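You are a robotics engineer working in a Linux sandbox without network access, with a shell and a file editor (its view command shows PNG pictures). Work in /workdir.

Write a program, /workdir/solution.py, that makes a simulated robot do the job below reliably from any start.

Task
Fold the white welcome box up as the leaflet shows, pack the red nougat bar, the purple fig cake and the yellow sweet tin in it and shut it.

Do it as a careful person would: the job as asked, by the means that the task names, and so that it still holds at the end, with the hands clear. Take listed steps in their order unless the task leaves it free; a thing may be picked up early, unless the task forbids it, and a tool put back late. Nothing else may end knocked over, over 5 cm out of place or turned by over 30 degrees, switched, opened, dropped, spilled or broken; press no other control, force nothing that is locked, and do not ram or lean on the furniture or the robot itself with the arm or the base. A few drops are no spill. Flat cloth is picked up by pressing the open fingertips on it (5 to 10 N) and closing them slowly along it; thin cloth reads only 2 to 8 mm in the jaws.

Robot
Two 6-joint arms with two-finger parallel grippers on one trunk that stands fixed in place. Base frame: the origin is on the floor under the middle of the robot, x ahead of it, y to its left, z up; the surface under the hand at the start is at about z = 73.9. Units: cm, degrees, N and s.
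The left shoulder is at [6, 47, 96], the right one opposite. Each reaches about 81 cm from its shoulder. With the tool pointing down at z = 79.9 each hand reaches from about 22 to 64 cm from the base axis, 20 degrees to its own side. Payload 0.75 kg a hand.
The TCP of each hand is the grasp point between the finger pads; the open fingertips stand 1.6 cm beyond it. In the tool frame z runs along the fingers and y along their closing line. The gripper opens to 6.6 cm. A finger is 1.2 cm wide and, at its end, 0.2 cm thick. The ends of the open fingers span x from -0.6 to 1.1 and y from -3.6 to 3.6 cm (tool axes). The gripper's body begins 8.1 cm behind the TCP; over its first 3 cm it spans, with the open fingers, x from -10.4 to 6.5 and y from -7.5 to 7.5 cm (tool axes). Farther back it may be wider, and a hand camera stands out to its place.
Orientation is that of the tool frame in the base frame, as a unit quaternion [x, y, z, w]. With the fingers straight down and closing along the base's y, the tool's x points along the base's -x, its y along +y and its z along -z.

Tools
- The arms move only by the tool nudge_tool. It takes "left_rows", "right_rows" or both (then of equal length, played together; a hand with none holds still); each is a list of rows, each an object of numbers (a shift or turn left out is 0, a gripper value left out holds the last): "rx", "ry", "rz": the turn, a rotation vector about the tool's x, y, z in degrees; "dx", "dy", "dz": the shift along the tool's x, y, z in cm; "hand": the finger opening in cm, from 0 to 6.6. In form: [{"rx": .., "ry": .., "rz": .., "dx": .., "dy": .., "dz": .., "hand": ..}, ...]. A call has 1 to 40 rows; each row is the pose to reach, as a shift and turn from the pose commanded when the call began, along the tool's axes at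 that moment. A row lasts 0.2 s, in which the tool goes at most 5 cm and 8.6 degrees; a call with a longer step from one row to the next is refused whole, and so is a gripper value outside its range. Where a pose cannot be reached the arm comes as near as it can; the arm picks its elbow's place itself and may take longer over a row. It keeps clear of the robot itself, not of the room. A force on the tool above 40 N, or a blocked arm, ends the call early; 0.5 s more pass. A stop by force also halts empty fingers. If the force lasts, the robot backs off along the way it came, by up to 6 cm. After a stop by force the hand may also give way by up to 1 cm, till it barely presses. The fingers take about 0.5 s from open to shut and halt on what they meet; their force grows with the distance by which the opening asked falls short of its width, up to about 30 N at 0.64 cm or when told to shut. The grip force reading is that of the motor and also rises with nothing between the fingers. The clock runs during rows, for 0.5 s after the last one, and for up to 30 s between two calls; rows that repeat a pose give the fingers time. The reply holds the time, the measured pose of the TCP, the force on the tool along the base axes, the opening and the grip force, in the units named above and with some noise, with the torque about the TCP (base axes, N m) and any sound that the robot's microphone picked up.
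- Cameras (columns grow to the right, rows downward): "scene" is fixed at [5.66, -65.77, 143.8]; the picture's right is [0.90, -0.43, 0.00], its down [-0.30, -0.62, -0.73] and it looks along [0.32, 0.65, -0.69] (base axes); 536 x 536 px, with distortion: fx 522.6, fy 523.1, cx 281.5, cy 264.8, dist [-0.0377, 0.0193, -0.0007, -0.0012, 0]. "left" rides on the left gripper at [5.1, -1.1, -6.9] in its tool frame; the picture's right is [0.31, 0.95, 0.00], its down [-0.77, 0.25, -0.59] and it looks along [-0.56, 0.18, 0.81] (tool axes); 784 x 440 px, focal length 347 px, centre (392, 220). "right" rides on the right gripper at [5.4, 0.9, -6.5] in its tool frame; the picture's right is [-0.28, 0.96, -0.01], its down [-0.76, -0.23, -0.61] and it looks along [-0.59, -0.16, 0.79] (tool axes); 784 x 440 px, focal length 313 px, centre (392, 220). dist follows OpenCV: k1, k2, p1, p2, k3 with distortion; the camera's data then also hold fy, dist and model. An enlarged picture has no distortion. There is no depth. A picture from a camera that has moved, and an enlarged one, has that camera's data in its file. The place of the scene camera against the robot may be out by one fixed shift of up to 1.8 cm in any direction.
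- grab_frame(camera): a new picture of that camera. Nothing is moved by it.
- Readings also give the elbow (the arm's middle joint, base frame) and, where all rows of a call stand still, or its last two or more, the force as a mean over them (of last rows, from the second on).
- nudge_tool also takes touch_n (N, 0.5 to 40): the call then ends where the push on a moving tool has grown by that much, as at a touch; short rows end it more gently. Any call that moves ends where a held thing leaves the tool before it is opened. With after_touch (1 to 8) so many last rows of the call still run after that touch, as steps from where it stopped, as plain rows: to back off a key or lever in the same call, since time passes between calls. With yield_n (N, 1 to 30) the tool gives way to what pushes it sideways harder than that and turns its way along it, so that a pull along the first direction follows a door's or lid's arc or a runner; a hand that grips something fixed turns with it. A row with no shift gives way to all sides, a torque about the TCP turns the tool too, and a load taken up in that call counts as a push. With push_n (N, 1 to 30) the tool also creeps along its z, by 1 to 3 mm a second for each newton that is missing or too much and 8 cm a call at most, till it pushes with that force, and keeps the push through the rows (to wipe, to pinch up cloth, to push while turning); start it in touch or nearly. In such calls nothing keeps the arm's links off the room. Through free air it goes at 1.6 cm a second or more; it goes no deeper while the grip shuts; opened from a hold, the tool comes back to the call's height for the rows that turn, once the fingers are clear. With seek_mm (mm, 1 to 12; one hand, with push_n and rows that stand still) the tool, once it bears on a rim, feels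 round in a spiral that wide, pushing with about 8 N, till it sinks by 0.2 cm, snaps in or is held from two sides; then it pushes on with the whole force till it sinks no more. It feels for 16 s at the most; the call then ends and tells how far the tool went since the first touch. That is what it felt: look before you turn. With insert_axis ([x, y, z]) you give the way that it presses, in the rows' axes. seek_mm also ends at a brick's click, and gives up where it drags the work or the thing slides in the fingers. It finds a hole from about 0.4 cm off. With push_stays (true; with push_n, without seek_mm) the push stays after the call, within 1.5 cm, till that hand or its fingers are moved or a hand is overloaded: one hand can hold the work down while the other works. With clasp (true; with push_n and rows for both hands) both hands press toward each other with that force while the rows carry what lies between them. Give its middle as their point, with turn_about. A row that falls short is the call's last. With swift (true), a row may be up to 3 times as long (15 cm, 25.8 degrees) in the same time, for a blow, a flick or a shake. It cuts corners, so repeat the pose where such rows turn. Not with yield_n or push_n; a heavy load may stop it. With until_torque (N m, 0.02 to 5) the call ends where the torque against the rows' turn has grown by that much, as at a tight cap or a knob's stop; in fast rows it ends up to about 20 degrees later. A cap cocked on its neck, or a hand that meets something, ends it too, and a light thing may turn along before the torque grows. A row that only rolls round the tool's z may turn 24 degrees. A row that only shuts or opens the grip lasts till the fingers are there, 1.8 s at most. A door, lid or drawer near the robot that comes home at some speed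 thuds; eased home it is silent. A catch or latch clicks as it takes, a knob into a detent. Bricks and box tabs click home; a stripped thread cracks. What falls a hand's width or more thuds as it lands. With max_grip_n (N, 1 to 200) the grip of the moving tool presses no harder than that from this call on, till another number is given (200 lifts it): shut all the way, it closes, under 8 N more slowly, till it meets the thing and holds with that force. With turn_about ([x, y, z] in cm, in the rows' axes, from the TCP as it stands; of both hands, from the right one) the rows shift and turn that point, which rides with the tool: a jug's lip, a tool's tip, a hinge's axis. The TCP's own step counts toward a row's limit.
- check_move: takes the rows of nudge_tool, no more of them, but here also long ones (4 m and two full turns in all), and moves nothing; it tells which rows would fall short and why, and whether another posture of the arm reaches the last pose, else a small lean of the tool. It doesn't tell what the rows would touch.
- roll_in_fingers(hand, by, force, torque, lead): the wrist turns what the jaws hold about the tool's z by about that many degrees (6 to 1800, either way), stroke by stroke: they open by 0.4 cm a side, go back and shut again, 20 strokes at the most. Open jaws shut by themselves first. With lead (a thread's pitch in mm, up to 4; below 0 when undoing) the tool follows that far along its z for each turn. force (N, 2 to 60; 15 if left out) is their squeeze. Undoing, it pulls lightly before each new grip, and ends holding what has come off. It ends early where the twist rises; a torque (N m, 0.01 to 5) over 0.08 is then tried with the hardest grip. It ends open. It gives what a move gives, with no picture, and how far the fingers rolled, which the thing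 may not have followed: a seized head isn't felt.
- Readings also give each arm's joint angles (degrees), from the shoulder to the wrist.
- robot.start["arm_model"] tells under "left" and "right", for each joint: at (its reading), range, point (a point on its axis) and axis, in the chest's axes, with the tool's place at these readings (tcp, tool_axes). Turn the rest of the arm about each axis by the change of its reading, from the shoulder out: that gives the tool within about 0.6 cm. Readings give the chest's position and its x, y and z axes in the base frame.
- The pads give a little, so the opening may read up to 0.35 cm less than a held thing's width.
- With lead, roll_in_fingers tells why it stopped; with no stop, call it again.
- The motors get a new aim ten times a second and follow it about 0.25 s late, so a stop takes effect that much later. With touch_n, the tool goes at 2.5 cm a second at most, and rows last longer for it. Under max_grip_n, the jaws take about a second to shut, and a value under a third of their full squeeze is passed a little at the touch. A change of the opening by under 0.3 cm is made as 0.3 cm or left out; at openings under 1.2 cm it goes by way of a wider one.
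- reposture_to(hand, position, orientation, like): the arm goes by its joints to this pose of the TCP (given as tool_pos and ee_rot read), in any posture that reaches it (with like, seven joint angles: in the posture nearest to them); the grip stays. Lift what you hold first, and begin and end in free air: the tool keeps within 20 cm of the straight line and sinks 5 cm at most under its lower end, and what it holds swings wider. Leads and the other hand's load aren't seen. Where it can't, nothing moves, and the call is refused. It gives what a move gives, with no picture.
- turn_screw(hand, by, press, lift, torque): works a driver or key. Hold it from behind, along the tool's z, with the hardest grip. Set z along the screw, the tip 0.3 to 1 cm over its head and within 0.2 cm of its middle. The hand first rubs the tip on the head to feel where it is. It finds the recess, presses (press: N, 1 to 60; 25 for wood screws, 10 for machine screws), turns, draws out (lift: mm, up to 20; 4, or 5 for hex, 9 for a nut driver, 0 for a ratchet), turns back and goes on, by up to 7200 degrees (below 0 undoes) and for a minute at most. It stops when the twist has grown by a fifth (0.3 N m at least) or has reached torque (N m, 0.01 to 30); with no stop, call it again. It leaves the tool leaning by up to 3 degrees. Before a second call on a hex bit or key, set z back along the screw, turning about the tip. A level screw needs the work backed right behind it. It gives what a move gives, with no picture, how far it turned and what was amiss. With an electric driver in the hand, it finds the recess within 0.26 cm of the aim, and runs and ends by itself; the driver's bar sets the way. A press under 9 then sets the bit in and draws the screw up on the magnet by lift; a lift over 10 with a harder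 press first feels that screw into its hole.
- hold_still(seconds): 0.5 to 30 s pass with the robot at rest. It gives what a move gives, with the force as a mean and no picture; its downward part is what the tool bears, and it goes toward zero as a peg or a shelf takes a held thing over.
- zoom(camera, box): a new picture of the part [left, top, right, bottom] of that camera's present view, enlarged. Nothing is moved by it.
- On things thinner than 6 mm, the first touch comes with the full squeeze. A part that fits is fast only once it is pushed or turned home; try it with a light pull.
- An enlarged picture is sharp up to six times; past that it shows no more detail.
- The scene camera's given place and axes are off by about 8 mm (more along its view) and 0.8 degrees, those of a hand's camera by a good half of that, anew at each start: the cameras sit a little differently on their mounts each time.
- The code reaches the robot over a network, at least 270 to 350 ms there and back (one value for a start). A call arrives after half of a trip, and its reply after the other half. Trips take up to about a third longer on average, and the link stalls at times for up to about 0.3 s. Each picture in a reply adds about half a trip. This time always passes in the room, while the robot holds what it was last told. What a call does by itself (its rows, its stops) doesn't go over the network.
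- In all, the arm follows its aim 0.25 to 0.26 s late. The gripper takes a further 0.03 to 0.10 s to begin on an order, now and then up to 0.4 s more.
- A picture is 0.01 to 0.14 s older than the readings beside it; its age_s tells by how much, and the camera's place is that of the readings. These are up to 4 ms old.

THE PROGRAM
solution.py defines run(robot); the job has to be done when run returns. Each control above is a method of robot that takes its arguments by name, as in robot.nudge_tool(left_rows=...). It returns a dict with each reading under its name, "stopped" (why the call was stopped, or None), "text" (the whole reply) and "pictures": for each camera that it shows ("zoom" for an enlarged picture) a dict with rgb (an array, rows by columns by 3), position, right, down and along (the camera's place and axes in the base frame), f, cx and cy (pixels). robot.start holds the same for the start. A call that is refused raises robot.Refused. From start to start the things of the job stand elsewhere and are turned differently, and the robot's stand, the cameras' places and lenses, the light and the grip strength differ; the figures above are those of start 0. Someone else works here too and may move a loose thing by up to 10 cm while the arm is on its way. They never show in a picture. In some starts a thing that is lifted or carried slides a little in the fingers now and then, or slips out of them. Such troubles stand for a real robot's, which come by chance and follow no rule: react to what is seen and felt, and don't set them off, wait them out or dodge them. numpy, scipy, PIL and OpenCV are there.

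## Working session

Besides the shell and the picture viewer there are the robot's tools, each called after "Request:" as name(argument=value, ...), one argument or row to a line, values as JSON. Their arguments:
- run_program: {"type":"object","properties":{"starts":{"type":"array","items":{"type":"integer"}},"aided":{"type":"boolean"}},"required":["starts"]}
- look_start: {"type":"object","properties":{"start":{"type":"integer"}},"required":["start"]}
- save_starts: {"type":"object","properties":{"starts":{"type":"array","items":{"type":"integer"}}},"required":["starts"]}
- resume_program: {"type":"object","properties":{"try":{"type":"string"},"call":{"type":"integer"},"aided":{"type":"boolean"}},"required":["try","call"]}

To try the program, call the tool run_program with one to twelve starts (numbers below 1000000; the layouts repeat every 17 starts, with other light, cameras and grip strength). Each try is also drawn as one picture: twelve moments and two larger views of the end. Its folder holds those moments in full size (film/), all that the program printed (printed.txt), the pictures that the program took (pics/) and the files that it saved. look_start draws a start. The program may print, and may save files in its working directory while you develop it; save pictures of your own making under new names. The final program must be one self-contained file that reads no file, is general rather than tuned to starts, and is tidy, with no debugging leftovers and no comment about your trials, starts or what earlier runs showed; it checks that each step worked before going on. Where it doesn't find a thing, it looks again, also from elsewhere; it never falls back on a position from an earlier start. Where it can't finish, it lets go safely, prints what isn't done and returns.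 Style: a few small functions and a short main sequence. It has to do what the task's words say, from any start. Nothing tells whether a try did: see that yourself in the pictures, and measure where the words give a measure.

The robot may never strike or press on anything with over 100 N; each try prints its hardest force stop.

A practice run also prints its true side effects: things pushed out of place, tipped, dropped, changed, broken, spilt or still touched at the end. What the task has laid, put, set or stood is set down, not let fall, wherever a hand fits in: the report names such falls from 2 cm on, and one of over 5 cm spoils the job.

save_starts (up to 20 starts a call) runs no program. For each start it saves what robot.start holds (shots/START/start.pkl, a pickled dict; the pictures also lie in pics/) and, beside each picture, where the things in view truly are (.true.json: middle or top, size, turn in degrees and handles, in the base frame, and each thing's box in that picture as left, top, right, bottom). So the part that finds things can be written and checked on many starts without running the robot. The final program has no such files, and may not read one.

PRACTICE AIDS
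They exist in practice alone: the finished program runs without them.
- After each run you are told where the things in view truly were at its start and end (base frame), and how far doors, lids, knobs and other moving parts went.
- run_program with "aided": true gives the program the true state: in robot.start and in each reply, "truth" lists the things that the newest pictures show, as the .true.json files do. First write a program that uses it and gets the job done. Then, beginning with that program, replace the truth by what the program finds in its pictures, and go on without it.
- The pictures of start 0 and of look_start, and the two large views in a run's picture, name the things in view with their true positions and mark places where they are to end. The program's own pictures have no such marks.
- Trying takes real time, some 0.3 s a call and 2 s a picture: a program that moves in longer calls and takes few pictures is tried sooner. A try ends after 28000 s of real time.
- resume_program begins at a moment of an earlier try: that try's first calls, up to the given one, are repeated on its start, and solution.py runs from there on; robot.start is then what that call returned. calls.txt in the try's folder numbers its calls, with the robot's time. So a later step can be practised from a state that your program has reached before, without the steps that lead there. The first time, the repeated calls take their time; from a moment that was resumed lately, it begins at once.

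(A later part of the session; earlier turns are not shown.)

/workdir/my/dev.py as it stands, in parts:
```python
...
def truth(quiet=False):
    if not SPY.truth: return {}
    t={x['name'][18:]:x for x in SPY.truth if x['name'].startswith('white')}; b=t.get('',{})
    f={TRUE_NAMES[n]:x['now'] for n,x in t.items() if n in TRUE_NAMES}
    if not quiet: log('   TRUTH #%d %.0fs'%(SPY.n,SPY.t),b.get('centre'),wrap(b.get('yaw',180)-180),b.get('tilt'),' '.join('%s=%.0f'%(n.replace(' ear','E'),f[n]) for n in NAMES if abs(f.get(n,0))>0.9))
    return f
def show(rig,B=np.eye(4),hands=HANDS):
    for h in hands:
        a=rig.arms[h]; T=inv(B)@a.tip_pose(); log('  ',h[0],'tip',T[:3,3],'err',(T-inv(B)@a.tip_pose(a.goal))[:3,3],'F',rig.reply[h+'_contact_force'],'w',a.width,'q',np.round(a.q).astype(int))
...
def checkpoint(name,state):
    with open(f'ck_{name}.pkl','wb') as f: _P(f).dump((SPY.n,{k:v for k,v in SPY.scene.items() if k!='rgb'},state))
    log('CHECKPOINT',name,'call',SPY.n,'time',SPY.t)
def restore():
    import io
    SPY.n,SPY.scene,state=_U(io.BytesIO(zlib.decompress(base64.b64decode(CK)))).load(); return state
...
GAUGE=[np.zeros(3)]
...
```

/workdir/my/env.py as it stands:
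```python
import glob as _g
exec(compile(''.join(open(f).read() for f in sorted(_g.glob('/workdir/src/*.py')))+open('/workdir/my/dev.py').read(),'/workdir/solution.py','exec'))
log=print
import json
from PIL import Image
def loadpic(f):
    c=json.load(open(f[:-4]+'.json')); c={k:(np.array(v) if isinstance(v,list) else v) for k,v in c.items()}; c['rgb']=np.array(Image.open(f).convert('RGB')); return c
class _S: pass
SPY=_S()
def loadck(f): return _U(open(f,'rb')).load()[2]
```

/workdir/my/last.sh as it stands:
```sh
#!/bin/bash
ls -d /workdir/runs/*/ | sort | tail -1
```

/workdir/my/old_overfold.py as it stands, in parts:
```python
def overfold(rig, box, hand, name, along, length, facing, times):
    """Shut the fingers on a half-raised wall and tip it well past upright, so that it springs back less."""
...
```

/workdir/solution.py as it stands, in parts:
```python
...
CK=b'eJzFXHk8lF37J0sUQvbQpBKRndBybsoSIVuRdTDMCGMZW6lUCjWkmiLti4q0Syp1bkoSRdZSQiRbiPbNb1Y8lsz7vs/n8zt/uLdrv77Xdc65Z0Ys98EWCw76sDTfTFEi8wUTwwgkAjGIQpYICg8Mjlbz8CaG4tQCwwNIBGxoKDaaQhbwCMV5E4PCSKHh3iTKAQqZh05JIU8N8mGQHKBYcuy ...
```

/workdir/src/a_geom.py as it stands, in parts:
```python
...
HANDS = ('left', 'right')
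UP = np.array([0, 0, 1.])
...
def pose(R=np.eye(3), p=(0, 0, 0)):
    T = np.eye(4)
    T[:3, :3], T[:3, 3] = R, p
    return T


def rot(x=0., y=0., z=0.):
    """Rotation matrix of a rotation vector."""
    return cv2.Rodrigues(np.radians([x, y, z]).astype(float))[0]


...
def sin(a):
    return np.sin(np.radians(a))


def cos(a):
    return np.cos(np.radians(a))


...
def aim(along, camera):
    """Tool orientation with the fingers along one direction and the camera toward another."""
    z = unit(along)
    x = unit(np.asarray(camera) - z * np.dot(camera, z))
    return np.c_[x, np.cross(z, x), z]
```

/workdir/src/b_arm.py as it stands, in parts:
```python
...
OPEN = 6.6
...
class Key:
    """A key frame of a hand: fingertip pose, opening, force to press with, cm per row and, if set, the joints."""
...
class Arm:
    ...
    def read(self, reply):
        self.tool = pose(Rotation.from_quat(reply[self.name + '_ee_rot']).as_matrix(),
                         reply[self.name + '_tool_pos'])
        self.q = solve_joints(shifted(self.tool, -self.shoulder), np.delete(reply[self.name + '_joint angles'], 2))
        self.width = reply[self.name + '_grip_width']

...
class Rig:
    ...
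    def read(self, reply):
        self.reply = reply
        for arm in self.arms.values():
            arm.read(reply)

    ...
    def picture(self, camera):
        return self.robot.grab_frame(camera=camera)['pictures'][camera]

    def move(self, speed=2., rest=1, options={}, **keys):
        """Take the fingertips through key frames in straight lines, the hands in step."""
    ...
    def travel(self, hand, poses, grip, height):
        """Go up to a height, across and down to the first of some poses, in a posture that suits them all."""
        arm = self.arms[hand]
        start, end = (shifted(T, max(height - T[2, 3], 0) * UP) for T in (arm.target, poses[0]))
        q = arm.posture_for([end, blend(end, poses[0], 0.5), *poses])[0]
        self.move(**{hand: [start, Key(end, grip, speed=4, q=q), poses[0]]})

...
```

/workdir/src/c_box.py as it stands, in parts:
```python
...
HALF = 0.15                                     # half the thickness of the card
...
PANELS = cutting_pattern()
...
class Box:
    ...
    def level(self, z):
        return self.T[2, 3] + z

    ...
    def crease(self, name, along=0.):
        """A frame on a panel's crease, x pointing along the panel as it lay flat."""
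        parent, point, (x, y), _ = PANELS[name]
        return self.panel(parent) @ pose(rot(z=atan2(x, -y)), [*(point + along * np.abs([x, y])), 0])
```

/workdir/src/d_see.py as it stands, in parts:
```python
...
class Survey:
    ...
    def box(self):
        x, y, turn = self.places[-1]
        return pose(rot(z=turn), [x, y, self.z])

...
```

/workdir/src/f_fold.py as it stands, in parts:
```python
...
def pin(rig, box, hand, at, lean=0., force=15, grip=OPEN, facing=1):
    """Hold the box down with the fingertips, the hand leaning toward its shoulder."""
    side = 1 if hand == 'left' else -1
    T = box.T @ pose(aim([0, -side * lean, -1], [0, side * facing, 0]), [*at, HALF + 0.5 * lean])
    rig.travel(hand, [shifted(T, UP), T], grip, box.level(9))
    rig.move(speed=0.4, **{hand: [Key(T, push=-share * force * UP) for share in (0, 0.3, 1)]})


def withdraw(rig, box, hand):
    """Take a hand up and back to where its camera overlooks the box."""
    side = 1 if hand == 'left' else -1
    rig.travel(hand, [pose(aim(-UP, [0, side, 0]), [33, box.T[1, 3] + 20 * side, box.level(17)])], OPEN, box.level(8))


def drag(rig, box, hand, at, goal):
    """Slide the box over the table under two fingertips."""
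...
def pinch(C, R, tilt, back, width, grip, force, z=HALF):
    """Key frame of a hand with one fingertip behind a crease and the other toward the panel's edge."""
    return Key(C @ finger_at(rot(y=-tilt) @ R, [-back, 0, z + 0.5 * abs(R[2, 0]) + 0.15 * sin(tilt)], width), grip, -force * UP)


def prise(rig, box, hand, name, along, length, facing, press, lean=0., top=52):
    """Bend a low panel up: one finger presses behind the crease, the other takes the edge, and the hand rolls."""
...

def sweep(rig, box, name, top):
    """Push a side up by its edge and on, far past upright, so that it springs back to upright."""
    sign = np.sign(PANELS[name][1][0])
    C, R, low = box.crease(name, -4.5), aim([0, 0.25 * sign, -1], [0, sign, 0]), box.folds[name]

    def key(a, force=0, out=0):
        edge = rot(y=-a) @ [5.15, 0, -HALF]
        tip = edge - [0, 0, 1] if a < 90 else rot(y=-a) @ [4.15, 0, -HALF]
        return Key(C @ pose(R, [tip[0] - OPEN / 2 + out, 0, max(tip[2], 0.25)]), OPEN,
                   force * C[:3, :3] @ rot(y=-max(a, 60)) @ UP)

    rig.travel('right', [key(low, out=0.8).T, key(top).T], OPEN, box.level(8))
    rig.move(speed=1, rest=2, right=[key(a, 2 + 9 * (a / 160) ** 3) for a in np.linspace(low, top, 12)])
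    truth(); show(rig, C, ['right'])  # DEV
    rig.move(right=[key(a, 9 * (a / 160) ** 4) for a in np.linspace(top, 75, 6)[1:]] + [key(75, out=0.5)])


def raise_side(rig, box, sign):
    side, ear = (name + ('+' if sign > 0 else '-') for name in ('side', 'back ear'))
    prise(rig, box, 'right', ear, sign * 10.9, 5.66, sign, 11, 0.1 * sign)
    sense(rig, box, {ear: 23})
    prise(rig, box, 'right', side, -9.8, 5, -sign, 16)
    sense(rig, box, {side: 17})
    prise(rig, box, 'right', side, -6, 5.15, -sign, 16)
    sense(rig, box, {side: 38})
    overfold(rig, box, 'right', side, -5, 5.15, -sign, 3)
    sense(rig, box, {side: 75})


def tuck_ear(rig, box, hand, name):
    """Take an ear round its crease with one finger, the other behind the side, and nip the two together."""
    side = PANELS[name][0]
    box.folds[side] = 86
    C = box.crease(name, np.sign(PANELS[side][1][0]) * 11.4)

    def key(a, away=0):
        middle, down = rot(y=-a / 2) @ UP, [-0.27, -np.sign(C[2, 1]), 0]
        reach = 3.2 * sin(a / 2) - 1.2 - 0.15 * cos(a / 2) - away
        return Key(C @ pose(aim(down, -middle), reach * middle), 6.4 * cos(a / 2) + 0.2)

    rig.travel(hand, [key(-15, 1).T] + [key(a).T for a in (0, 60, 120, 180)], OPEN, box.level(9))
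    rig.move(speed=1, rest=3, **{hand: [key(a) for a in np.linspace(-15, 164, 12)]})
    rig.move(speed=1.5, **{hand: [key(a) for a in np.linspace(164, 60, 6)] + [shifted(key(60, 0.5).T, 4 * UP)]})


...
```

```bash
cd /workdir && cat my/res.sh my/go.sh my/build.py my/dry.py; my/res.sh
```

```text
#!/bin/bash
# res.sh [cols] [width]: log and montage of the last run
cd /workdir; d=$(my/last.sh); cut -c1-220 $d/log.txt
python3 - "$d" ${1:-4} ${2:-460} <<'PY'
import sys,glob
from PIL import Image, ImageDraw
d,cols,w=sys.argv[1],int(sys.argv[2]),int(sys.argv[3]); h=int(w*440/784)
fs=[f for f in sorted(glob.glob(d+'/pics/*.png')) if '/000_' not in f][-24:]
ims=[]
for f in fs:
    i=Image.open(f).convert('RGB')
    if i.size[0]<1.4*i.size[1]: k=int(i.size[0]*440/784); t=(i.size[1]-k)//2; i=i.crop((0,t,i.size[0],t+k))
    i=i.resize((w,h),Image.LANCZOS); ImageDraw.Draw(i).text((3,3),f.split('/')[-1],fill=(255,0,0)); ims.append(i)
if ims:
    W=Image.new('RGB',(w*min(cols,len(ims)),h*((len(ims)+cols-1)//cols)))
    for j,i in enumerate(ims): W.paste(i,(w*(j%cols),h*(j//cols)))
    W.save('my/m.png')
PY
#!/bin/bash
cd /workdir; python3 my/dry.py $1 $2 | awk '!s[$0]++' | head -${3:-12}; python3 my/build.py $1 $2
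"""build.py EXP.py [CHECKPOINT.pkl]: development build.  build.py final: the tidy program."""
import sys,glob,base64,zlib
src=''.join(open(f).read() for f in sorted(glob.glob('/workdir/src/*.py')))
if sys.argv[1]=='final':
    src=''.join(l for l in src.splitlines(True) if not l.rstrip().endswith('# DEV')).rstrip()+'\n'
else:
    src=src.replace('def run(robot)','def real_run(robot)')+open('/workdir/my/dev.py').read()+open(sys.argv[1]).read()
    if len(sys.argv)>2: src+='\nCK=%r\n'%base64.b64encode(zlib.compress(open(sys.argv[2],'rb').read()))
compile(src,'solution.py','exec')
open('/workdir/solution.py','w').write(src)
"""dry.py EXP.py CK.pkl : kinematic dry run with clearances"""
import sys
exec(open('/workdir/my/env.py').read())
DRY=True
def boxes(w):
    B=[((-2.4,1.4),(-7.5,7.5),(8.9,11.3)),((-11,-2),(-3.2,3.2),(10.5,15)),((3.3,6.5),(-2.3,2.3),(7.4,11.5)),((-3,3.5),(-3.7,3.7),(11,24))]
    for s in np.arange(0,9,1.):
        for k in (-1,1): B.append(((-min(.55+.42*(s+.5),3.2),.55+.19*min(s+.5,5)),tuple(sorted((k*w/2,k*(w/2+min(.15+.445*(s+.5),2.7))))),(s,s+1)))
    B=np.array(B,float); B[:,2]=-B[:,2,::-1]; return B
def pts(B): return np.concatenate([np.stack(np.meshgrid(*[np.linspace(a,b,2+int((b-a)/1.5)) for a,b in bb]),-1).reshape(-1,3) for bb in B])
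def sdf(B,P):
    d=np.maximum(B[None,:,:,0]-P[:,None],P[:,None]-B[None,:,:,1]); return (norm(np.maximum(d,0),axis=2)+np.minimum(d.max(2),0)).min(1)
G=np.mgrid[-14:14:.5,-35:20:.5].reshape(2,-1).T+.01
PP={n:np.r_[np.c_[G[within_outline(PANELS[n][3],G)],np.zeros(within_outline(PANELS[n][3],G).sum())],EDGE_POINT[EDGE_PANEL==NAMES.index(n)]] for n in NAMES}
def links(a,q):
    p=chain(q)[1]+a.shoulder; return np.r_[np.linspace(p[1],p[2],10),np.linspace(p[2],p[3],12)]
Q={h:[] for h in HANDS}; BOX=[None]; TOT=[0]
_aim=Arm.aim_at
def aim_at(s,q,push,trim=0): Q[s.name].append(q); return _aim(s,q,push,trim)
Arm.aim_at=aim_at
def send(rig,rows,options={}):
    import inspect
    fr=[f for f in inspect.stack()[2:] if f.function not in('<module>','main')]
    box=next((f.frame.f_locals['box'] for f in inspect.stack() if isinstance(f.frame.f_locals.get('box'),Box)),None)
    n=len(next(iter(rows.values()))); TOT[0]+=n*.2+.9
    m=dict(hands=99,table=99,plat=99,leaf=99,body=99,fing=99); who={}
    for i in range(n):
        S={}
        for h,a in rig.arms.items():
            q=Q[h][i] if h in rows else a.goal; w=rows[h][i][1] if h in rows else a.grip
            T=a.tip_pose(q); B=boxes(max(w,0)); S[h]=(T,B,apply(T,pts(B)),links(a,q))
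        (T1,B1,P1,L1),(T2,B2,P2,L2)=S.values()
        m['hands']=min(m['hands'],sdf(B1,apply(inv(T1),P2)).min(),sdf(B1,apply(inv(T1),L2)).min()-3.3,sdf(B2,apply(inv(T2),L1)).min()-3.3,norm(L1[:,None]-L2,axis=2).min()-6.6)
        for h in rows:
            T,B,P,L=S[h]; z0=box.T[2,3] if box else 74
            m['table']=min(m['table'],apply(T,pts(B[:4]))[:,2].min()-z0,L[:,2].min()-3.3-z0)
            m['plat']=min(m['plat'],np.maximum(P[:,0]-16.8,P[:,2]-87).min(),np.maximum(L[12:,0]-16,L[12:,2]-84).min()-3.3)
            A=np.r_[P,L+[3.3,0,0]]; m['leaf']=min(m['leaf'],np.max([50+(A[:,2]-z0)*.36-A[:,0],A[:,2]-z0-27,A[:,1]-12],0).min())
            if box:
                F=panel_frames(box.folds)
                for j,nm in enumerate(NAMES):
                    X=apply(inv(T)@box.T@F[j],PP[nm])
                    for k,bb in (('body',B[:4]),('fing',B[4:])):
                        d=sdf(bb,X).min()
                        if k=='body': d=min(d,norm(apply(inv(T),L)[:,None]-X[::5],axis=2).min()-3.3)
                        if d<m[k]: m[k]=d; who[k]=nm
    o=' '.join(f"{k}={v:.1f}{who.get(k,'')}" for k,v in m.items() if v<(3 if k!='fing' else .6 if fr and fr[0].function=='travel' else -99))
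    for h in rows:
        a=rig.arms[h]; q=np.array(Q[h]); r=min(a.room(x) for x in q); pm=abs(q[:,4]).min()
        if r<8: o+=f' {h} room={r:.0f} {np.round(min(q,key=a.room))}'
        if pm<10 and not(fr and fr[0].function=='travel'): o+=f' {h} pitch={pm:.0f}'
        a.q=a.goal; a.grip=rows[h][-1][1]; a.width=max(a.grip,.2); Q[h].clear()
    if o or '-v' in sys.argv: print('>'.join(f.function for f in fr[::-1]),''.join(h[0] for h in rows),n,o,[np.round(rig.arms[h].q).astype(int).tolist() for h in rows] if '-v' in sys.argv else '')
Rig.send=send; Rig.picture=lambda s,c:None
truth=lambda *a:{}; zoom=hzoom=show=lambda *a,**k:None; sense=true_sense
checkpoint=lambda n,s:print('--',n,'%.0fs'%TOT[0])
restore=lambda:loadck(sys.argv[2])
exec(open(sys.argv[1]).read())
try: main(None)
except Failed as e: print(traceback.format_exc()[-700:])
print('time',TOT)
   TRUTH #80 159s [34.2, -8.4, 73.9] 0.0 0 
back ear+ roll [-0.24  0.43  3.24  4.67] 5.49 9.4 {'back ear+': 52}
back ear+ off [0.13 1.98 6.5  2.  ] 6.38 0.1 {'back ear+': 22}
   TRUTH #88 176s [33.8, -8.3, 73.9] 1.0 0 backE+=22
side+ roll [0.43 0.15 3.38 3.63] 4.56 8.9 {'back ear+': 36, 'side+': 39}
side+ off [0.03 2.03 6.61 2.02] 6.59 0.0 {'back ear+': 23, 'side+': 15}
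   TRUTH #96 195s [33.1, -8.1, 73.9] 0.0 0 side+=15 backE+=23 backE-=1
   TRUTH #104 222s [32.6, -8.4, 73.8] -2.0 0 side+=16 backE+=23 backE-=1
   r tip [-8.94 -0.27  0.88] err [-1.79 -0.27 -0.68] F [2.1, 1.7, 3.9] w 6.59 q [ 48  30 111  19  30 119]
   TRUTH #114 242s [32.4, -8.0, 73.8] -2.0 0 backE+=23
   TRUTH #122 256s [38.2, -8.3, 73.9] -2.0 0 backE+=23 backE-=1
back ear- roll [-0.7   0.35  3.    4.84] 5.82 7.2 {'back ear-': 57, 'back ear+': 23, 'side+': 16}
back ear- off [-0.45  2.03  6.14  2.06] 6.59 0.1 {'back ear-': 25, 'back ear+': 23}
   TRUTH #130 273s [38.3, -8.5, 73.9] -3.0 0 backE+=23 backE-=25
side- roll [-0.51  0.41  2.58  4.15] 4.85 3.0 {'back ear-': 41, 'side-': 53, 'back ear+': 22, 'side+': 15}
side- off [-0.16  1.97  6.43  2.01] 6.59 0.1 {'back ear-': 26, 'side-': 23, 'back ear+': 22, 'side+': 15}
   TRUTH #138 291s [39.4, -9.1, 73.9] -5.0 0 side+=15 backE+=22 side-=23 backE-=26 wing-=1
   TRUTH #147 321s [43.2, -9.0, 73.8] 9.0 0 side+=15 backE+=22 side-=75 backE-=26 wing-=1
   r tip [-7.    0.39  1.13] err [ 0.15  0.39 -0.43] F [-9.8, -5.7, 5.4] w 6.59 q [ 42  32 106  17  30 122]
   TRUTH #157 342s [42.9, -8.7, 73.9] 10.0 0 side-=38 backE-=26 wing-=1
CHECKPOINT sides call 157 time 341.7
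   TRUTH #165 356s [37.4, -4.0, 73.9] 7.0 0 side-=37 backE-=26 wing-=1
   TRUTH #197 451s [37.3, -3.9, 73.9] 7.0 0 wing+=1 frontE-=-2 backE-=10 wing-=1
CHECKPOINT ears call 197 time 450.7
   TRUTH #201 465s [37.3, -3.9, 73.9] 7.0 0 side+=14 backE+=17 side-=28 frontE-=-2 backE-=10 wing-=1
   TRUTH #203 469s [37.3, -3.9, 73.9] 7.0 0 side+=14 backE+=17 side-=28 frontE-=-2 backE-=10 wing-=1
   TRUTH #205 472s [37.3, -3.9, 73.9] 7.0 0 side+=14 backE+=17 side-=28 frontE-=-2 backE-=10 wing-=1
   TRUTH #214 486s [37.3, -3.9, 73.9] 7.0 0 wing+=1 frontE-=-2 backE-=10 wing-=1
CHECKPOINT under call 214 time 486.1
   !! 220 stopped in row 13 (left hand): the force on the tool passed its limit at 40 N (the readings are from after the stop); the commanded pose is now the measured one
ve(**{hand: [start, Key(end, grip, speed=4, q=q), poses[0]]})
    ~~~~~~~~~^^^^^^^^^^^^^^^^^^^^^^^^^^^^^^^^^^^^^^^^^^^^^^^^^^^^^^^^^^^
  File "solution.py", line 275, in move
    self.send({h: [(self.arms[h].aim_at(q, push), grip) for q, push, grip in rows[1:] + rows[-1:] * rest]
    ~~~~~~~~~^^^^^^^^^^^^^^^^^^^^^^^^^^^^^^^^^^^^^^^^^^^^^^^^^^^^^^^^^^^^^^^^^^^^^^^^^^^^^^^^^^^^^^^^^^^^
               for h, rows in plan.items()}, options)
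               ^^^^^^^^^^^^^^^^^^^^^^^^^^^^^^^^^^^^^^
  File "solution.py", line 294, in send
    played = played[self.play(hands, played[:40], options):]
                    ~~~~~~~~~^^^^^^^^^^^^^^^^^^^^^^^^^^^^^
  File "solution.py", line 312, in play
    raise Failed(reason)
<run_path>.Failed: stopped in row 13 (left hand): the force on the tool passed its limit at 40 N (the readings are from after the stop); the commanded pose is now the measured one

   TRUTH #222 507s [37.3, -3.8, 73.8] 7.0 0 side+=14 backE+=17 side-=28 frontE-=-2 backE-=10
```

View /workdir/my/m.png

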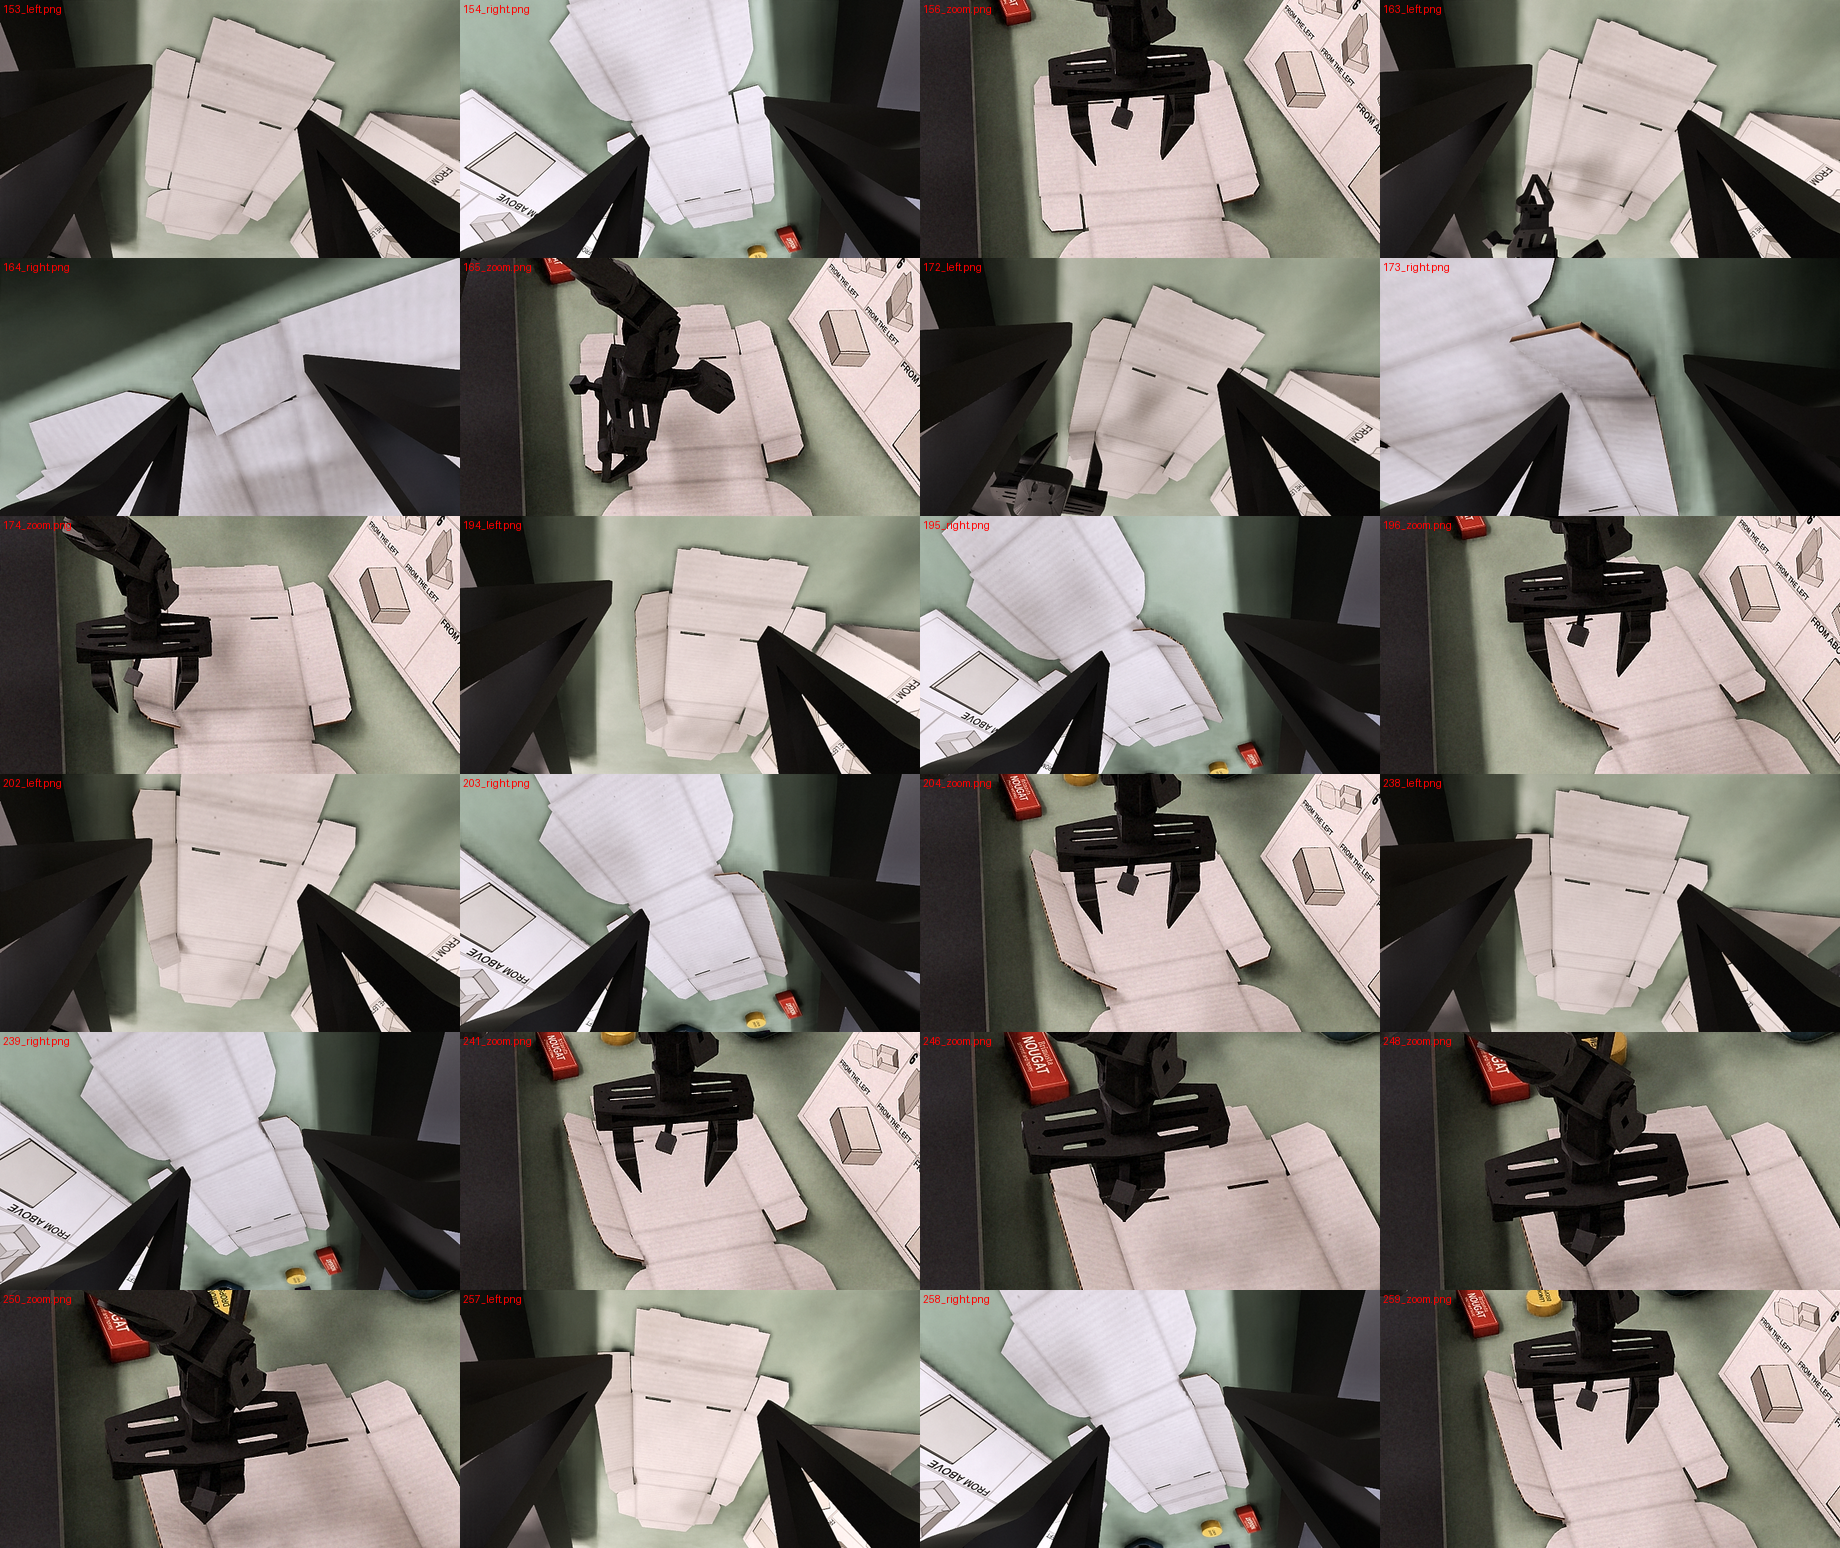

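```bash
cd /workdir && python3 - <<'E'
import re
s=open('src/f_fold.py').read()
a=s.index('def sweep('); b=s.index('def tuck_ear(')
s=s[:a]+'''def sweep(rig, box, name, top):
    """Push a side up by its edge and on, far past upright, so that it springs back to upright."""
    sign = np.sign(PANELS[name][1][0])
    C, R, low = box.crease(name, -2.5), aim([0, 0.35 * sign, -1], [0, sign, 0]), box.folds[name]

    def key(a, force=0, out=0):
        edge = rot(y=-a) @ [5.15, 0, -HALF]
        tip = edge - [0, 0, 2 - a / 110] if a < 90 else rot(y=-a) @ [3.95, 0, -HALF]
        return Key(C @ pose(R, [tip[0] - 1.4 + out, 0, max(tip[2], 0.4)]), 2.8,
                   force * C[:3, :3] @ rot(y=-max(a, 90)) @ UP)

    rig.travel('right', [key(low, out=1).T, key(top).T], OPEN, box.level(8))
    rig.move(speed=1, rest=2, right=[key(a, 3 + 8 * (a / 160) ** 3, -0.4 * sin(a)) for a in np.linspace(low, top, 12)])
    truth(); show(rig, C, ['right']); rig.picture('left')  # DEV
    rig.move(right=[key(a, 9 * (a / 160) ** 4) for a in np.linspace(top, 80, 6)[1:]] + [key(80, out=0.5)])


def raise_side(rig, box, sign):
    side, ear = (name + ('+' if sign > 0 else '-') for name in ('side', 'back ear'))
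    prise(rig, box, 'right', ear, sign * 10.9, 5.66, sign, 14, 0.25 * sign)
    sense(rig, box, {ear: 23})
    prise(rig, box, 'right', side, -9.8, 5, -sign, 16)
    sense(rig, box, {side: 17})
    prise(rig, box, 'right', side, -6, 5.15, -sign, 16)
    sense(rig, box, {side: 38})


'''+s[b:]
open('src/f_fold.py','w').write(s)
E
cat my/old_overfold.py
```

```text
def overfold(rig, box, hand, name, along, length, facing, times):
    """Shut the fingers on a half-raised wall and tip it well past upright, so that it springs back less."""
    C, R = box.crease(name, along), aim(-UP, [0, facing, 0])
    wide = min(1.8 + length * cos(box.folds[name]), OPEN)
    rig.travel(hand, [pinch(C, R, tilt, 0.9, wide, wide, 0, 0.5).T for tilt in (0, 20, 45)], wide, box.level(8))

    def held(a):
        return Key(C @ pose(rot(y=90 - a), min(a - 90, 25) / 40 * UP) @ pose(R, 0.9 * UP), 0)

    for _ in range(times):
        rig.move(speed=0.4, **{hand: [pinch(C, R, 0, 0.4, 1.3, 1.3, 0, 0.4), pinch(C, R, 0, 0.6, 1.3, 1.3, 0, 0.9), held(90), held(90), held(90)]})
        rig.move(**{hand: [held(a) for a in (105, 115, 130, 142)]})
        truth()  # DEV
        rig.move(**{hand: [held(a) for a in (130, 115, 105, 88)]})
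        rig.move(speed=0.4, **{hand: pinch(C, R, -2, 0.7, 4, 4, 0, 0.9)})
        truth()  # DEV
    withdraw(rig, box, hand)
```

```bash
cd /workdir && sed -i 's/for a in np.linspace(low, top, 12)\])/for a in [low, low, *np.linspace(low, top, 12)]])/' src/f_fold.py && cat > my/e7.py <<'E'
def main(robot):
    rig,sv,box=restore(); GAUGE[0]=np.array([-.54,0,0])
    def go(x,y):
        drag(rig,box,'right',(0,-5),pose(p=[x,y,box.T[2,3]])); withdraw(rig,box,'right'); sense(rig,box)
    for sign,x in ((1,33.5),(-1,38)):
        go(x,-8.5)
        raise_side(rig,box,sign)
    go(36.5,-3)
    checkpoint('prised',(rig,sv,box))
    for sign,side in ((1,'side+'),(-1,'side-')):
        pin(rig,box,'left',(-4.8*sign,2.5),.4,15,0,-1)
        sweep(rig,box,side,160)
        for h in HANDS[::-1]: withdraw(rig,box,h)
        sense(rig,box,{side:87})
    checkpoint('sides',(rig,sv,box))
E
my/go.sh my/e7.py runs/034_start11/ck_mid.pkl 30
```

```text
raise_side>prise r 16 table=1.7 body=1.7floor right room=7 [  55.   63.   57.  -41.   94. -124.] 
raise_side>prise r 15 table=1.7 body=1.7floor right room=7 [  55.   63.   57.  -41.   94. -124.] 
raise_side>prise>travel r 22 leaf=2.0 
raise_side>prise r 7 leaf=1.4 
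raise_side>prise r 21 table=2.0 leaf=1.7 body=2.0back 
raise_side>prise r 18 table=2.0 leaf=2.4 body=2.0back 
raise_side>prise>travel r 9 leaf=2.1 
raise_side>prise r 21 table=2.0 leaf=1.8 body=2.0floor 
raise_side>prise r 17 table=2.0 leaf=2.4 body=2.0floor 
raise_side>prise r 16 table=1.7 body=1.7floor 
raise_side>prise r 15 table=1.7 body=1.7floor 
raise_side>prise r 7 plat=2.9 
raise_side>prise r 16 table=2.0 body=2.0floor 
raise_side>prise r 15 table=2.0 body=2.0floor 
-- prised 127s
sweep>travel r 33 leaf=-2.7 
sweep r 21 leaf=-2.0 
sweep r 7 leaf=1.8 
withdraw>travel r 31 leaf=2.3 
pin l 6 body=2.6side+ 
sweep>travel r 33 plat=0.3 
sweep r 21 plat=0.9 
-- sides 203s
time [202.9]
```

```bash
cd /workdir && cat > my/e7.py <<'E'
def main(robot):
    rig,sv,box=restore(); GAUGE[0]=np.array([-.54,0,0])
    def go(x,y):
        drag(rig,box,'right',(0,-5),pose(p=[x,y,box.T[2,3]])); withdraw(rig,box,'right'); sense(rig,box)
    for sign,side,x,y in ((1,'side+',33,-8.5),(-1,'side-',38,-4)):
        go(x,y)
        raise_side(rig,box,sign)
        withdraw(rig,box,'right')
        checkpoint('prised'+side[-1],(rig,sv,box))
        pin(rig,box,'left',(-4.8*sign,2.5),.4,15,0,-1)
        sweep(rig,box,side,160)
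        for h in HANDS[::-1]: withdraw(rig,box,h)
        sense(rig,box,{side:87})
    checkpoint('sides',(rig,sv,box))
E
my/go.sh my/e7.py runs/034_start11/ck_mid.pkl 30 | grep -v 'prise.*table=[12].[0-9] .*body=[12].[0-9][a-z]* $'
```

```text
raise_side>prise r 16 table=1.7 body=1.7floor right room=8 [  55.   62.   58.  -41.   94. -123.] 
raise_side>prise r 15 table=1.7 body=1.7floor right room=8 [  55.   62.   58.  -41.   94. -123.] 
raise_side>prise>travel r 22 leaf=2.5 
raise_side>prise r 7 leaf=1.9 
raise_side>prise>travel r 9 leaf=2.6 
-- prised+ 62s
sweep>travel r 32 leaf=0.8 
sweep r 21 leaf=1.5 
go>drag r 8 body=2.6side+ 
go>drag r 3 body=2.6side+ 
raise_side>prise r 16 table=1.7 body=1.7floor right room=5 [ 62.  65.  53. -10. 112.  69.] 
raise_side>prise r 15 table=1.7 body=1.7floor right room=5 [ 62.  65.  53. -10. 112.  69.] 
raise_side>prise r 7 plat=2.9 
-- prised- 157s
pin>travel l 33 leaf=2.8 
pin l 6 leaf=2.5 body=2.6side+ 
sweep>travel r 33 plat=1.8 
sweep r 21 plat=2.4 
-- sides 196s
time [196.4]
```

Request:
resume_program(
  try="034_start11",
  call=72,
  aided=true,
)

```text
start 11: the program ran to its end; ended at 376 s after 101 calls; force stops 0; side effects: none; picture: runs/045_start11/film.png
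truly, at the start (base frame, cm): white welcome box middle [31.9, -5.5, 73.8], turned -180.0 degrees; red nougat bar middle [23.4, 24.8, 74.6], turned -79.0 degrees; white welcome box inside top [31.9, -5.7, 74.0], turned -180.0 degrees; purple fig cake middle [32.1, 43.4, 74.7], turned -91.0 degrees; yellow sweet tin middle [33.0, 29.5, 74.7], turned 93.0 degrees; white welcome box left side middle [42.6, -5.5, 73.8], turned to -0.0 degrees (shut 90.0, open 0.0); white welcome box front wall middle [31.9, 5.7, 73.8], turned to -0.0 degrees (shut 90.0, open 0.0); white welcome box left front ear middle [42.6, 5.7, 73.8], turned to -0.0 degrees (shut 90.0, open 0.0); white welcome box wall top middle [31.9, 8.6, 73.8], turned to -0.0 degrees (shut 90.0, open 0.0); white welcome box back wall middle [31.9, -16.8, 73.8], turned to -0.0 degrees (shut 90.0, open 0.0); white welcome box right side middle [21.2, -5.5, 73.8], turned to -0.0 degrees (shut 90.0, open 0.0); white welcome box left back ear middle [42.6, -16.7, 73.8], turned to 0.0 degrees (shut 90.0, open 0.0); white welcome box inner wall middle [31.9, 11.4, 73.8], turned to -0.0 degrees (shut 90.0, open 0.0); white welcome box right front ear middle [21.2, 5.7, 73.8], turned to -0.0 degrees (shut 90.0, open 0.0); tennis ball middle [55.2, 31.5, 77.4], turned 118.0 degrees; white welcome box right back ear middle [21.2, -16.7, 73.8], turned to 0.0 degrees (shut 90.0, open 0.0)
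truly, at the end (base frame, cm): white welcome box middle [41.7, -4.4, 73.9], turned -177.0 degrees; red nougat bar middle [23.4, 24.8, 74.6], turned -79.0 degrees; white welcome box inside top [41.8, -4.5, 74.0], turned -177.0 degrees; purple fig cake middle [32.1, 43.4, 74.7], turned -91.0 degrees; yellow sweet tin middle [33.0, 29.5, 74.7], turned 93.0 degrees; white welcome box right back ear middle [33.5, -15.7, 76.6], turned to 25.7 degrees (shut 90.0, open 0.0); white welcome box right lid wing middle [33.3, -27.1, 73.9], turned to 0.1 degrees (shut 90.0, open 0.0); white welcome box right front ear middle [31.3, 6.3, 75.8], turned to 0.4 degrees (shut 90.0, open 0.0); white welcome box inner wall middle [40.8, 12.6, 73.9], turned to 0.2 degrees (shut 90.0, open 0.0); white welcome box wall top middle [41.0, 9.7, 73.9], turned to 0.1 degrees (shut 90.0, open 0.0); white welcome box lid middle [42.9, -26.3, 73.8], turned to 0.0 degrees (shut 90.0, open 0.0); white welcome box front wall middle [41.1, 6.8, 73.9], turned to 0.3 degrees (shut 90.0, open 0.0); white welcome box back wall middle [42.4, -15.6, 73.9], turned to -0.0 degrees (shut 90.0, open 0.0); white welcome box lid flap middle [43.5, -36.5, 73.9], turned to 0.4 degrees (shut 90.0, open 0.0); white welcome box left front ear middle [50.9, 7.4, 75.8], turned to -0.1 degrees (shut 90.0, open 0.0); white welcome box right side middle [31.9, -4.9, 75.8], turned to 48.9 degrees (shut 90.0, open 0.0)
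truly, parts that move: white welcome box left side turns from 90 (shut) to 0 (open) degrees: -0 at the start, -0.2 to 95 on the way, 49.4 at the end; white welcome box front wall turns from 90 (shut) to 0 (open) degrees: -0 at the start, -0 to 0.7 on the way, 0.3 at the end; white welcome box left front ear turns from 90 (shut) to 0 (open) degrees: -0 at the start, -0.1 to 0.1 on the way, -0.1 at the end; white welcome box wall top turns from 90 (shut) to 0 (open) degrees: -0 at the start, -0 to 0.4 on the way, 0.1 at the end; white welcome box back wall turns from 90 (shut) to 0 (open) degrees: -0 at the start, -0.2 to 1.5 on the way, -0 at the end; white welcome box right side turns from 90 (shut) to 0 (open) degrees: -0 at the start, -0 to 91.2 on the way, 48.9 at the end; white welcome box left back ear turns from 90 (shut) to 0 (open) degrees: 0 at the start, 0 to 52.8 on the way, 22.7 at the end; white welcome box inner wall turns from 90 (shut) to 0 (open) degrees: -0 at the start, -0 to 0.3 on the way, 0.2 at the end
```

```bash
cd /workdir && my/res.sh
```

```text
   TRUTH #80 159s [33.7, -8.4, 73.9] 0.0 0 
back ear+ roll [-0.2   0.42  3.28  4.68] 5.5 8.8 {'back ear+': 53}
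back ear+ off [0.07 2.   6.64 2.03] 6.58 0.1 {'back ear+': 22}
   TRUTH #88 176s [33.4, -8.3, 73.9] 2.0 0 backE+=22
side+ roll [0.41 0.14 3.36 3.64] 4.58 5.0 {'back ear+': 36, 'side+': 38}
side+ off [0.04 1.96 6.6  1.97] 6.56 0.0 {'back ear+': 23, 'side+': 14}
   TRUTH #96 195s [32.7, -8.1, 73.9] 0.0 0 side+=14 backE+=23 backE-=1
side+ roll [-0.09  0.28  2.86  3.84] 4.62 7.9 {'back ear+': 23, 'side+': 66}
side+ off [-0.31  1.98  6.28  1.98] 6.59 0.1 {'back ear+': 23, 'side+': 31}
   TRUTH #103 211s [32.2, -8.2, 73.9] -1.0 0 side+=31 backE+=23 backE-=1
CHECKPOINT prised+ call 104 time 215.3
   TRUTH #111 238s [30.5, -9.0, 73.8] -8.0 0 side+=95 backE+=23 backE-=1
   r tip [-3.51 -1.09  1.84] err [ 1.69 -1.09  0.34] F [14.4, -0.1, 9.9] w 2.96 q [ 43  31 108  28  26 112]
   TRUTH #122 259s [30.4, -8.6, 73.9] -9.0 0 backE+=23
   TRUTH #130 273s [38.3, -4.2, 73.9] -6.0 0 backE+=23 backE-=1
back ear- roll [-0.63  0.32  3.08  4.77] 5.79 8.5 {'back ear-': 56, 'back ear+': 23, 'side+': 50}
back ear- off [-0.37  2.08  6.22  2.13] 6.59 0.1 {'back ear-': 25, 'back ear+': 23}
   TRUTH #138 291s [38.4, -4.3, 73.9] -7.0 0 backE+=23 backE-=25
side- roll [-0.12  0.38  2.91  4.02] 4.74 2.8 {'back ear-': 44, 'side-': 48, 'back ear+': 23, 'side+': 50}
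side- off [-0.16  1.95  6.4   1.96] 6.56 0.0 {'back ear-': 26, 'side-': 22, 'back ear+': 23, 'side+': 50}
   TRUTH #146 309s [39.2, -4.4, 73.9] -6.0 0 side+=50 backE+=23 side-=22 backE-=26
side- roll [-0.05  0.34  2.63  3.6 ] 4.22 6.6 {'back ear-': 26, 'side-': 75, 'back ear+': 23, 'side+': 49}
side- off [-0.28  1.97  6.31  2.  ] 6.59 0.2 {'back ear-': 26, 'side-': 37, 'back ear+': 23, 'side+': 49}
   TRUTH #153 323s [39.8, -4.5, 73.8] -6.0 0 side+=49 backE+=23 side-=37 backE-=26
CHECKPOINT prised- call 154 time 327.4
   TRUTH #162 353s [42.0, -4.4, 73.8] 1.0 0 side+=49 backE+=23 side-=91 backE-=26
   r tip [-3.86 -0.14  1.12] err [ 1.34 -0.14 -0.37] F [-11.8, -4.0, 8.1] w 2.9 q [ 50  36 100  22  28 125]
   TRUTH #173 374s [41.7, -4.4, 73.9] 3.0 0 side-=49 backE-=26
CHECKPOINT sides call 173 time 374.4
   TRUTH #173 374s [41.7, -4.4, 73.9] 3.0 0 side-=49 backE-=26
```

```bash
cd /workdir && python3 - <<'E'
s=open('src/f_fold.py').read()
a=s.index('def sweep('); b=s.index('def raise_side(')
open('my/old_overfold.py','a').write(s[a:b])
s=s[:a]+'''def overfold(rig, box, hand, name, along, length, facing, top):
    """Fold a raised panel far past upright: one fingertip holds the card down behind it while the hand rolls and shuts."""
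    C, R, low = box.crease(name, along), aim(-UP, [0, facing, 0]), box.folds[name]
    back = min(OPEN - length * cos(low) - 0.7, 0.8 * length)

    def key(a, force, z=HALF):
        tilt = np.interp(a, [low, max(low + 15, 85), 135], [0, 7.5 * back, 45])
        if a < 135:
            width = length * sin(90 + tilt - a) + back * cos(tilt)
        else:
            width = back * sin(a) / sin(a - tilt)
        return pinch(C, R, tilt, back, min(width, OPEN), min(width, OPEN) - (a / 160) ** 2 * force / 100, force, z)

    rig.travel(hand, [key(a, 0, 1).T for a in (0, 100, 135)], OPEN, box.level(8))
    rig.move(speed=0.3, **{hand: [key(0, force) for force in (0, 5, 15)]})
    rig.move(speed=0.5, rest=3, **{hand: [key(a, 10 + a / 15) for a in np.linspace(low, top, 12)]})
    truth(); show(rig, C, [hand]); rig.picture('left')  # DEV
    rig.move(speed=0.5, **{hand: [key(a, a / 15) for a in np.linspace(top, top / 2, 9)] + [key(0, 0, 1)]})


'''+s[b:]
open('src/f_fold.py','w').write(s)
E
cat > my/e2.py <<'E'
def main(robot):
    rig,sv,box=restore(); GAUGE[0]=np.array([-.54,0,0])
    for top in (135,160):
        overfold(rig,box,'right','side+',-4,5.15,-1,top)
        sense(rig,box,{'side+':top*.53})
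E
my/go.sh my/e2.py runs/045_start11/ck_prised+.pkl 30
```

```text
overfold r 20 table=1.6 plat=2.2 body=1.6floor 
overfold r 19 table=1.6 plat=2.2 body=1.6floor 
overfold r 6 body=2.5back ear+ 
overfold r 23 table=1.8 plat=0.8 body=1.8floor 
overfold r 19 table=1.8 plat=0.8 body=1.8floor 
time [30.2]
```

Request:
resume_program(
  try="045_start11",
  call=104,
  aided=true,
)

```text
start 11: the program ran to its end; ended at 243 s after 13 calls; force stops 1, the hardest at 40 N; side effects: gift left side is still touched; picture: runs/046_start11/film.png
truly, at the start (base frame, cm): white welcome box middle [31.9, -5.5, 73.8], turned -180.0 degrees; red nougat bar middle [23.4, 24.8, 74.6], turned -79.0 degrees; white welcome box inside top [31.9, -5.7, 74.0], turned -180.0 degrees; purple fig cake middle [32.1, 43.4, 74.7], turned -91.0 degrees; yellow sweet tin middle [33.0, 29.5, 74.7], turned 93.0 degrees; white welcome box left side middle [42.6, -5.5, 73.8], turned to -0.0 degrees (shut 90.0, open 0.0); white welcome box front wall middle [31.9, 5.7, 73.8], turned to -0.0 degrees (shut 90.0, open 0.0); white welcome box left front ear middle [42.6, 5.7, 73.8], turned to -0.0 degrees (shut 90.0, open 0.0); white welcome box wall top middle [31.9, 8.6, 73.8], turned to -0.0 degrees (shut 90.0, open 0.0); white welcome box back wall middle [31.9, -16.8, 73.8], turned to -0.0 degrees (shut 90.0, open 0.0); white welcome box right side middle [21.2, -5.5, 73.8], turned to -0.0 degrees (shut 90.0, open 0.0); white welcome box left back ear middle [42.6, -16.7, 73.8], turned to 0.0 degrees (shut 90.0, open 0.0); white welcome box inner wall middle [31.9, 11.4, 73.8], turned to -0.0 degrees (shut 90.0, open 0.0); white welcome box right front ear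 middle [21.2, 5.7, 73.8], turned to -0.0 degrees (shut 90.0, open 0.0); tennis ball middle [55.2, 31.5, 77.4], turned 118.0 degrees; white welcome box right back ear middle [21.2, -16.7, 73.8], turned to 0.0 degrees (shut 90.0, open 0.0)
truly, at the end (base frame, cm): white welcome box middle [28.0, -7.6, 73.8], turned 177.0 degrees; red nougat bar middle [23.4, 24.8, 74.6], turned -79.0 degrees; white welcome box inside top [28.0, -7.8, 74.0], turned 177.0 degrees; purple fig cake middle [32.1, 43.4, 74.7], turned -91.0 degrees; yellow sweet tin middle [33.0, 29.5, 74.7], turned 93.0 degrees; white welcome box left side middle [35.7, -8.0, 76.4], turned to 100.8 degrees (shut 90.0, open 0.0); white welcome box left back ear middle [34.7, -19.1, 76.3], turned to 8.9 degrees (shut 90.0, open 0.0); white welcome box back wall middle [27.5, -18.8, 73.8], turned to -0.0 degrees (shut 90.0, open 0.0); white welcome box left front ear middle [36.4, 3.2, 76.4], turned to -1.2 degrees (shut 90.0, open 0.0); white welcome box front wall middle [28.6, 3.6, 73.9], turned to 0.3 degrees (shut 90.0, open 0.0); white welcome box left lid wing middle [36.5, -30.4, 73.9], turned to 0.2 degrees (shut 90.0, open 0.0); white welcome box right side middle [17.3, -7.0, 73.9], turned to 1.0 degrees (shut 90.0, open 0.0); white welcome box wall top middle [28.8, 6.5, 73.9], turned to 0.3 degrees (shut 90.0, open 0.0); white welcome box lid middle [26.9, -29.5, 73.8], turned to 0.0 degrees (shut 90.0, open 0.0); white welcome box right back ear middle [16.8, -18.2, 73.9], turned to 0.8 degrees (shut 90.0, open 0.0); white welcome box inner wall middle [28.9, 9.3, 73.9], turned to 0.3 degrees (shut 90.0, open 0.0)
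truly, parts that move: white welcome box left side turns from 90 (shut) to 0 (open) degrees: -0 at the start, -0.2 to 121.1 on the way, 100.8 at the end; white welcome box front wall turns from 90 (shut) to 0 (open) degrees: -0 at the start, -0 to 1.9 on the way, 0.3 at the end; white welcome box left front ear turns from 90 (shut) to 0 (open) degrees: -0 at the start, -1.3 to 0.1 on the way, -1.2 at the end; white welcome box wall top turns from 90 (shut) to 0 (open) degrees: -0 at the start, -0 to 0.3 on the way, 0.3 at the end; white welcome box back wall turns from 90 (shut) to 0 (open) degrees: -0 at the start, -8.7 to 1.5 on the way, -0 at the end; white welcome box right side turns from 90 (shut) to 0 (open) degrees: -0 at the start, -0 to 1 on the way, 1 at the end; white welcome box left back ear turns from 90 (shut) to 0 (open) degrees: 0 at the start, 0 to 52.8 on the way, 8.9 at the end; white welcome box inner wall turns from 90 (shut) to 0 (open) degrees: -0 at the start, -0 to 0.3 on the way, 0.3 at the end
```

```bash
cd /workdir && my/res.sh
```

```text
   TRUTH #107 225s [31.4, -8.3, 74.2] -2.0 2 front=2 back=-9 lid=7 side+=114 backE+=23 backE-=1
   r tip [-0.58 -0.34  1.16] err [ 0.54 -0.34  0.53] F [-1.6, -7.1, 34.4] w 1.41 q [ 63  38 110 -81  37  41]
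   TRUTH #112 230s [30.5, -7.8, 73.9] -2.0 0 side+=62 frontE+=-1 backE+=12 side-=1 frontE-=1
   !! 115 stopped in row 16 (right hand): the force on the tool passed its limit at 40 N (the readings are from after the stop); the commanded pose is now the measured one
a in np.linspace(low, top, 12)]})
    ~~~~~~~~^^^^^^^^^^^^^^^^^^^^^^^^^^^^^^^^^^^^^^^^^^^^^^^^^^^^^^^^^^^^^^^^^^^^^^^^^^^^^^^^^^^^^^^
  File "solution.py", line 275, in move
    self.send({h: [(self.arms[h].aim_at(q, push), grip) for q, push, grip in rows[1:] + rows[-1:] * rest]
    ~~~~~~~~~^^^^^^^^^^^^^^^^^^^^^^^^^^^^^^^^^^^^^^^^^^^^^^^^^^^^^^^^^^^^^^^^^^^^^^^^^^^^^^^^^^^^^^^^^^^^
               for h, rows in plan.items()}, options)
               ^^^^^^^^^^^^^^^^^^^^^^^^^^^^^^^^^^^^^^
  File "solution.py", line 294, in send
    played = played[self.play(hands, played[:40], options):]
                    ~~~~~~~~~^^^^^^^^^^^^^^^^^^^^^^^^^^^^^
  File "solution.py", line 312, in play
    raise Failed(reason)
<run_path>.Failed: stopped in row 16 (right hand): the force on the tool passed its limit at 40 N (the readings are from after the stop); the commanded pose is now the measured one

   TRUTH #117 243s [28.1, -7.6, 73.8] -3.0 0 side+=101 frontE+=-1 backE+=9 side-=1
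```

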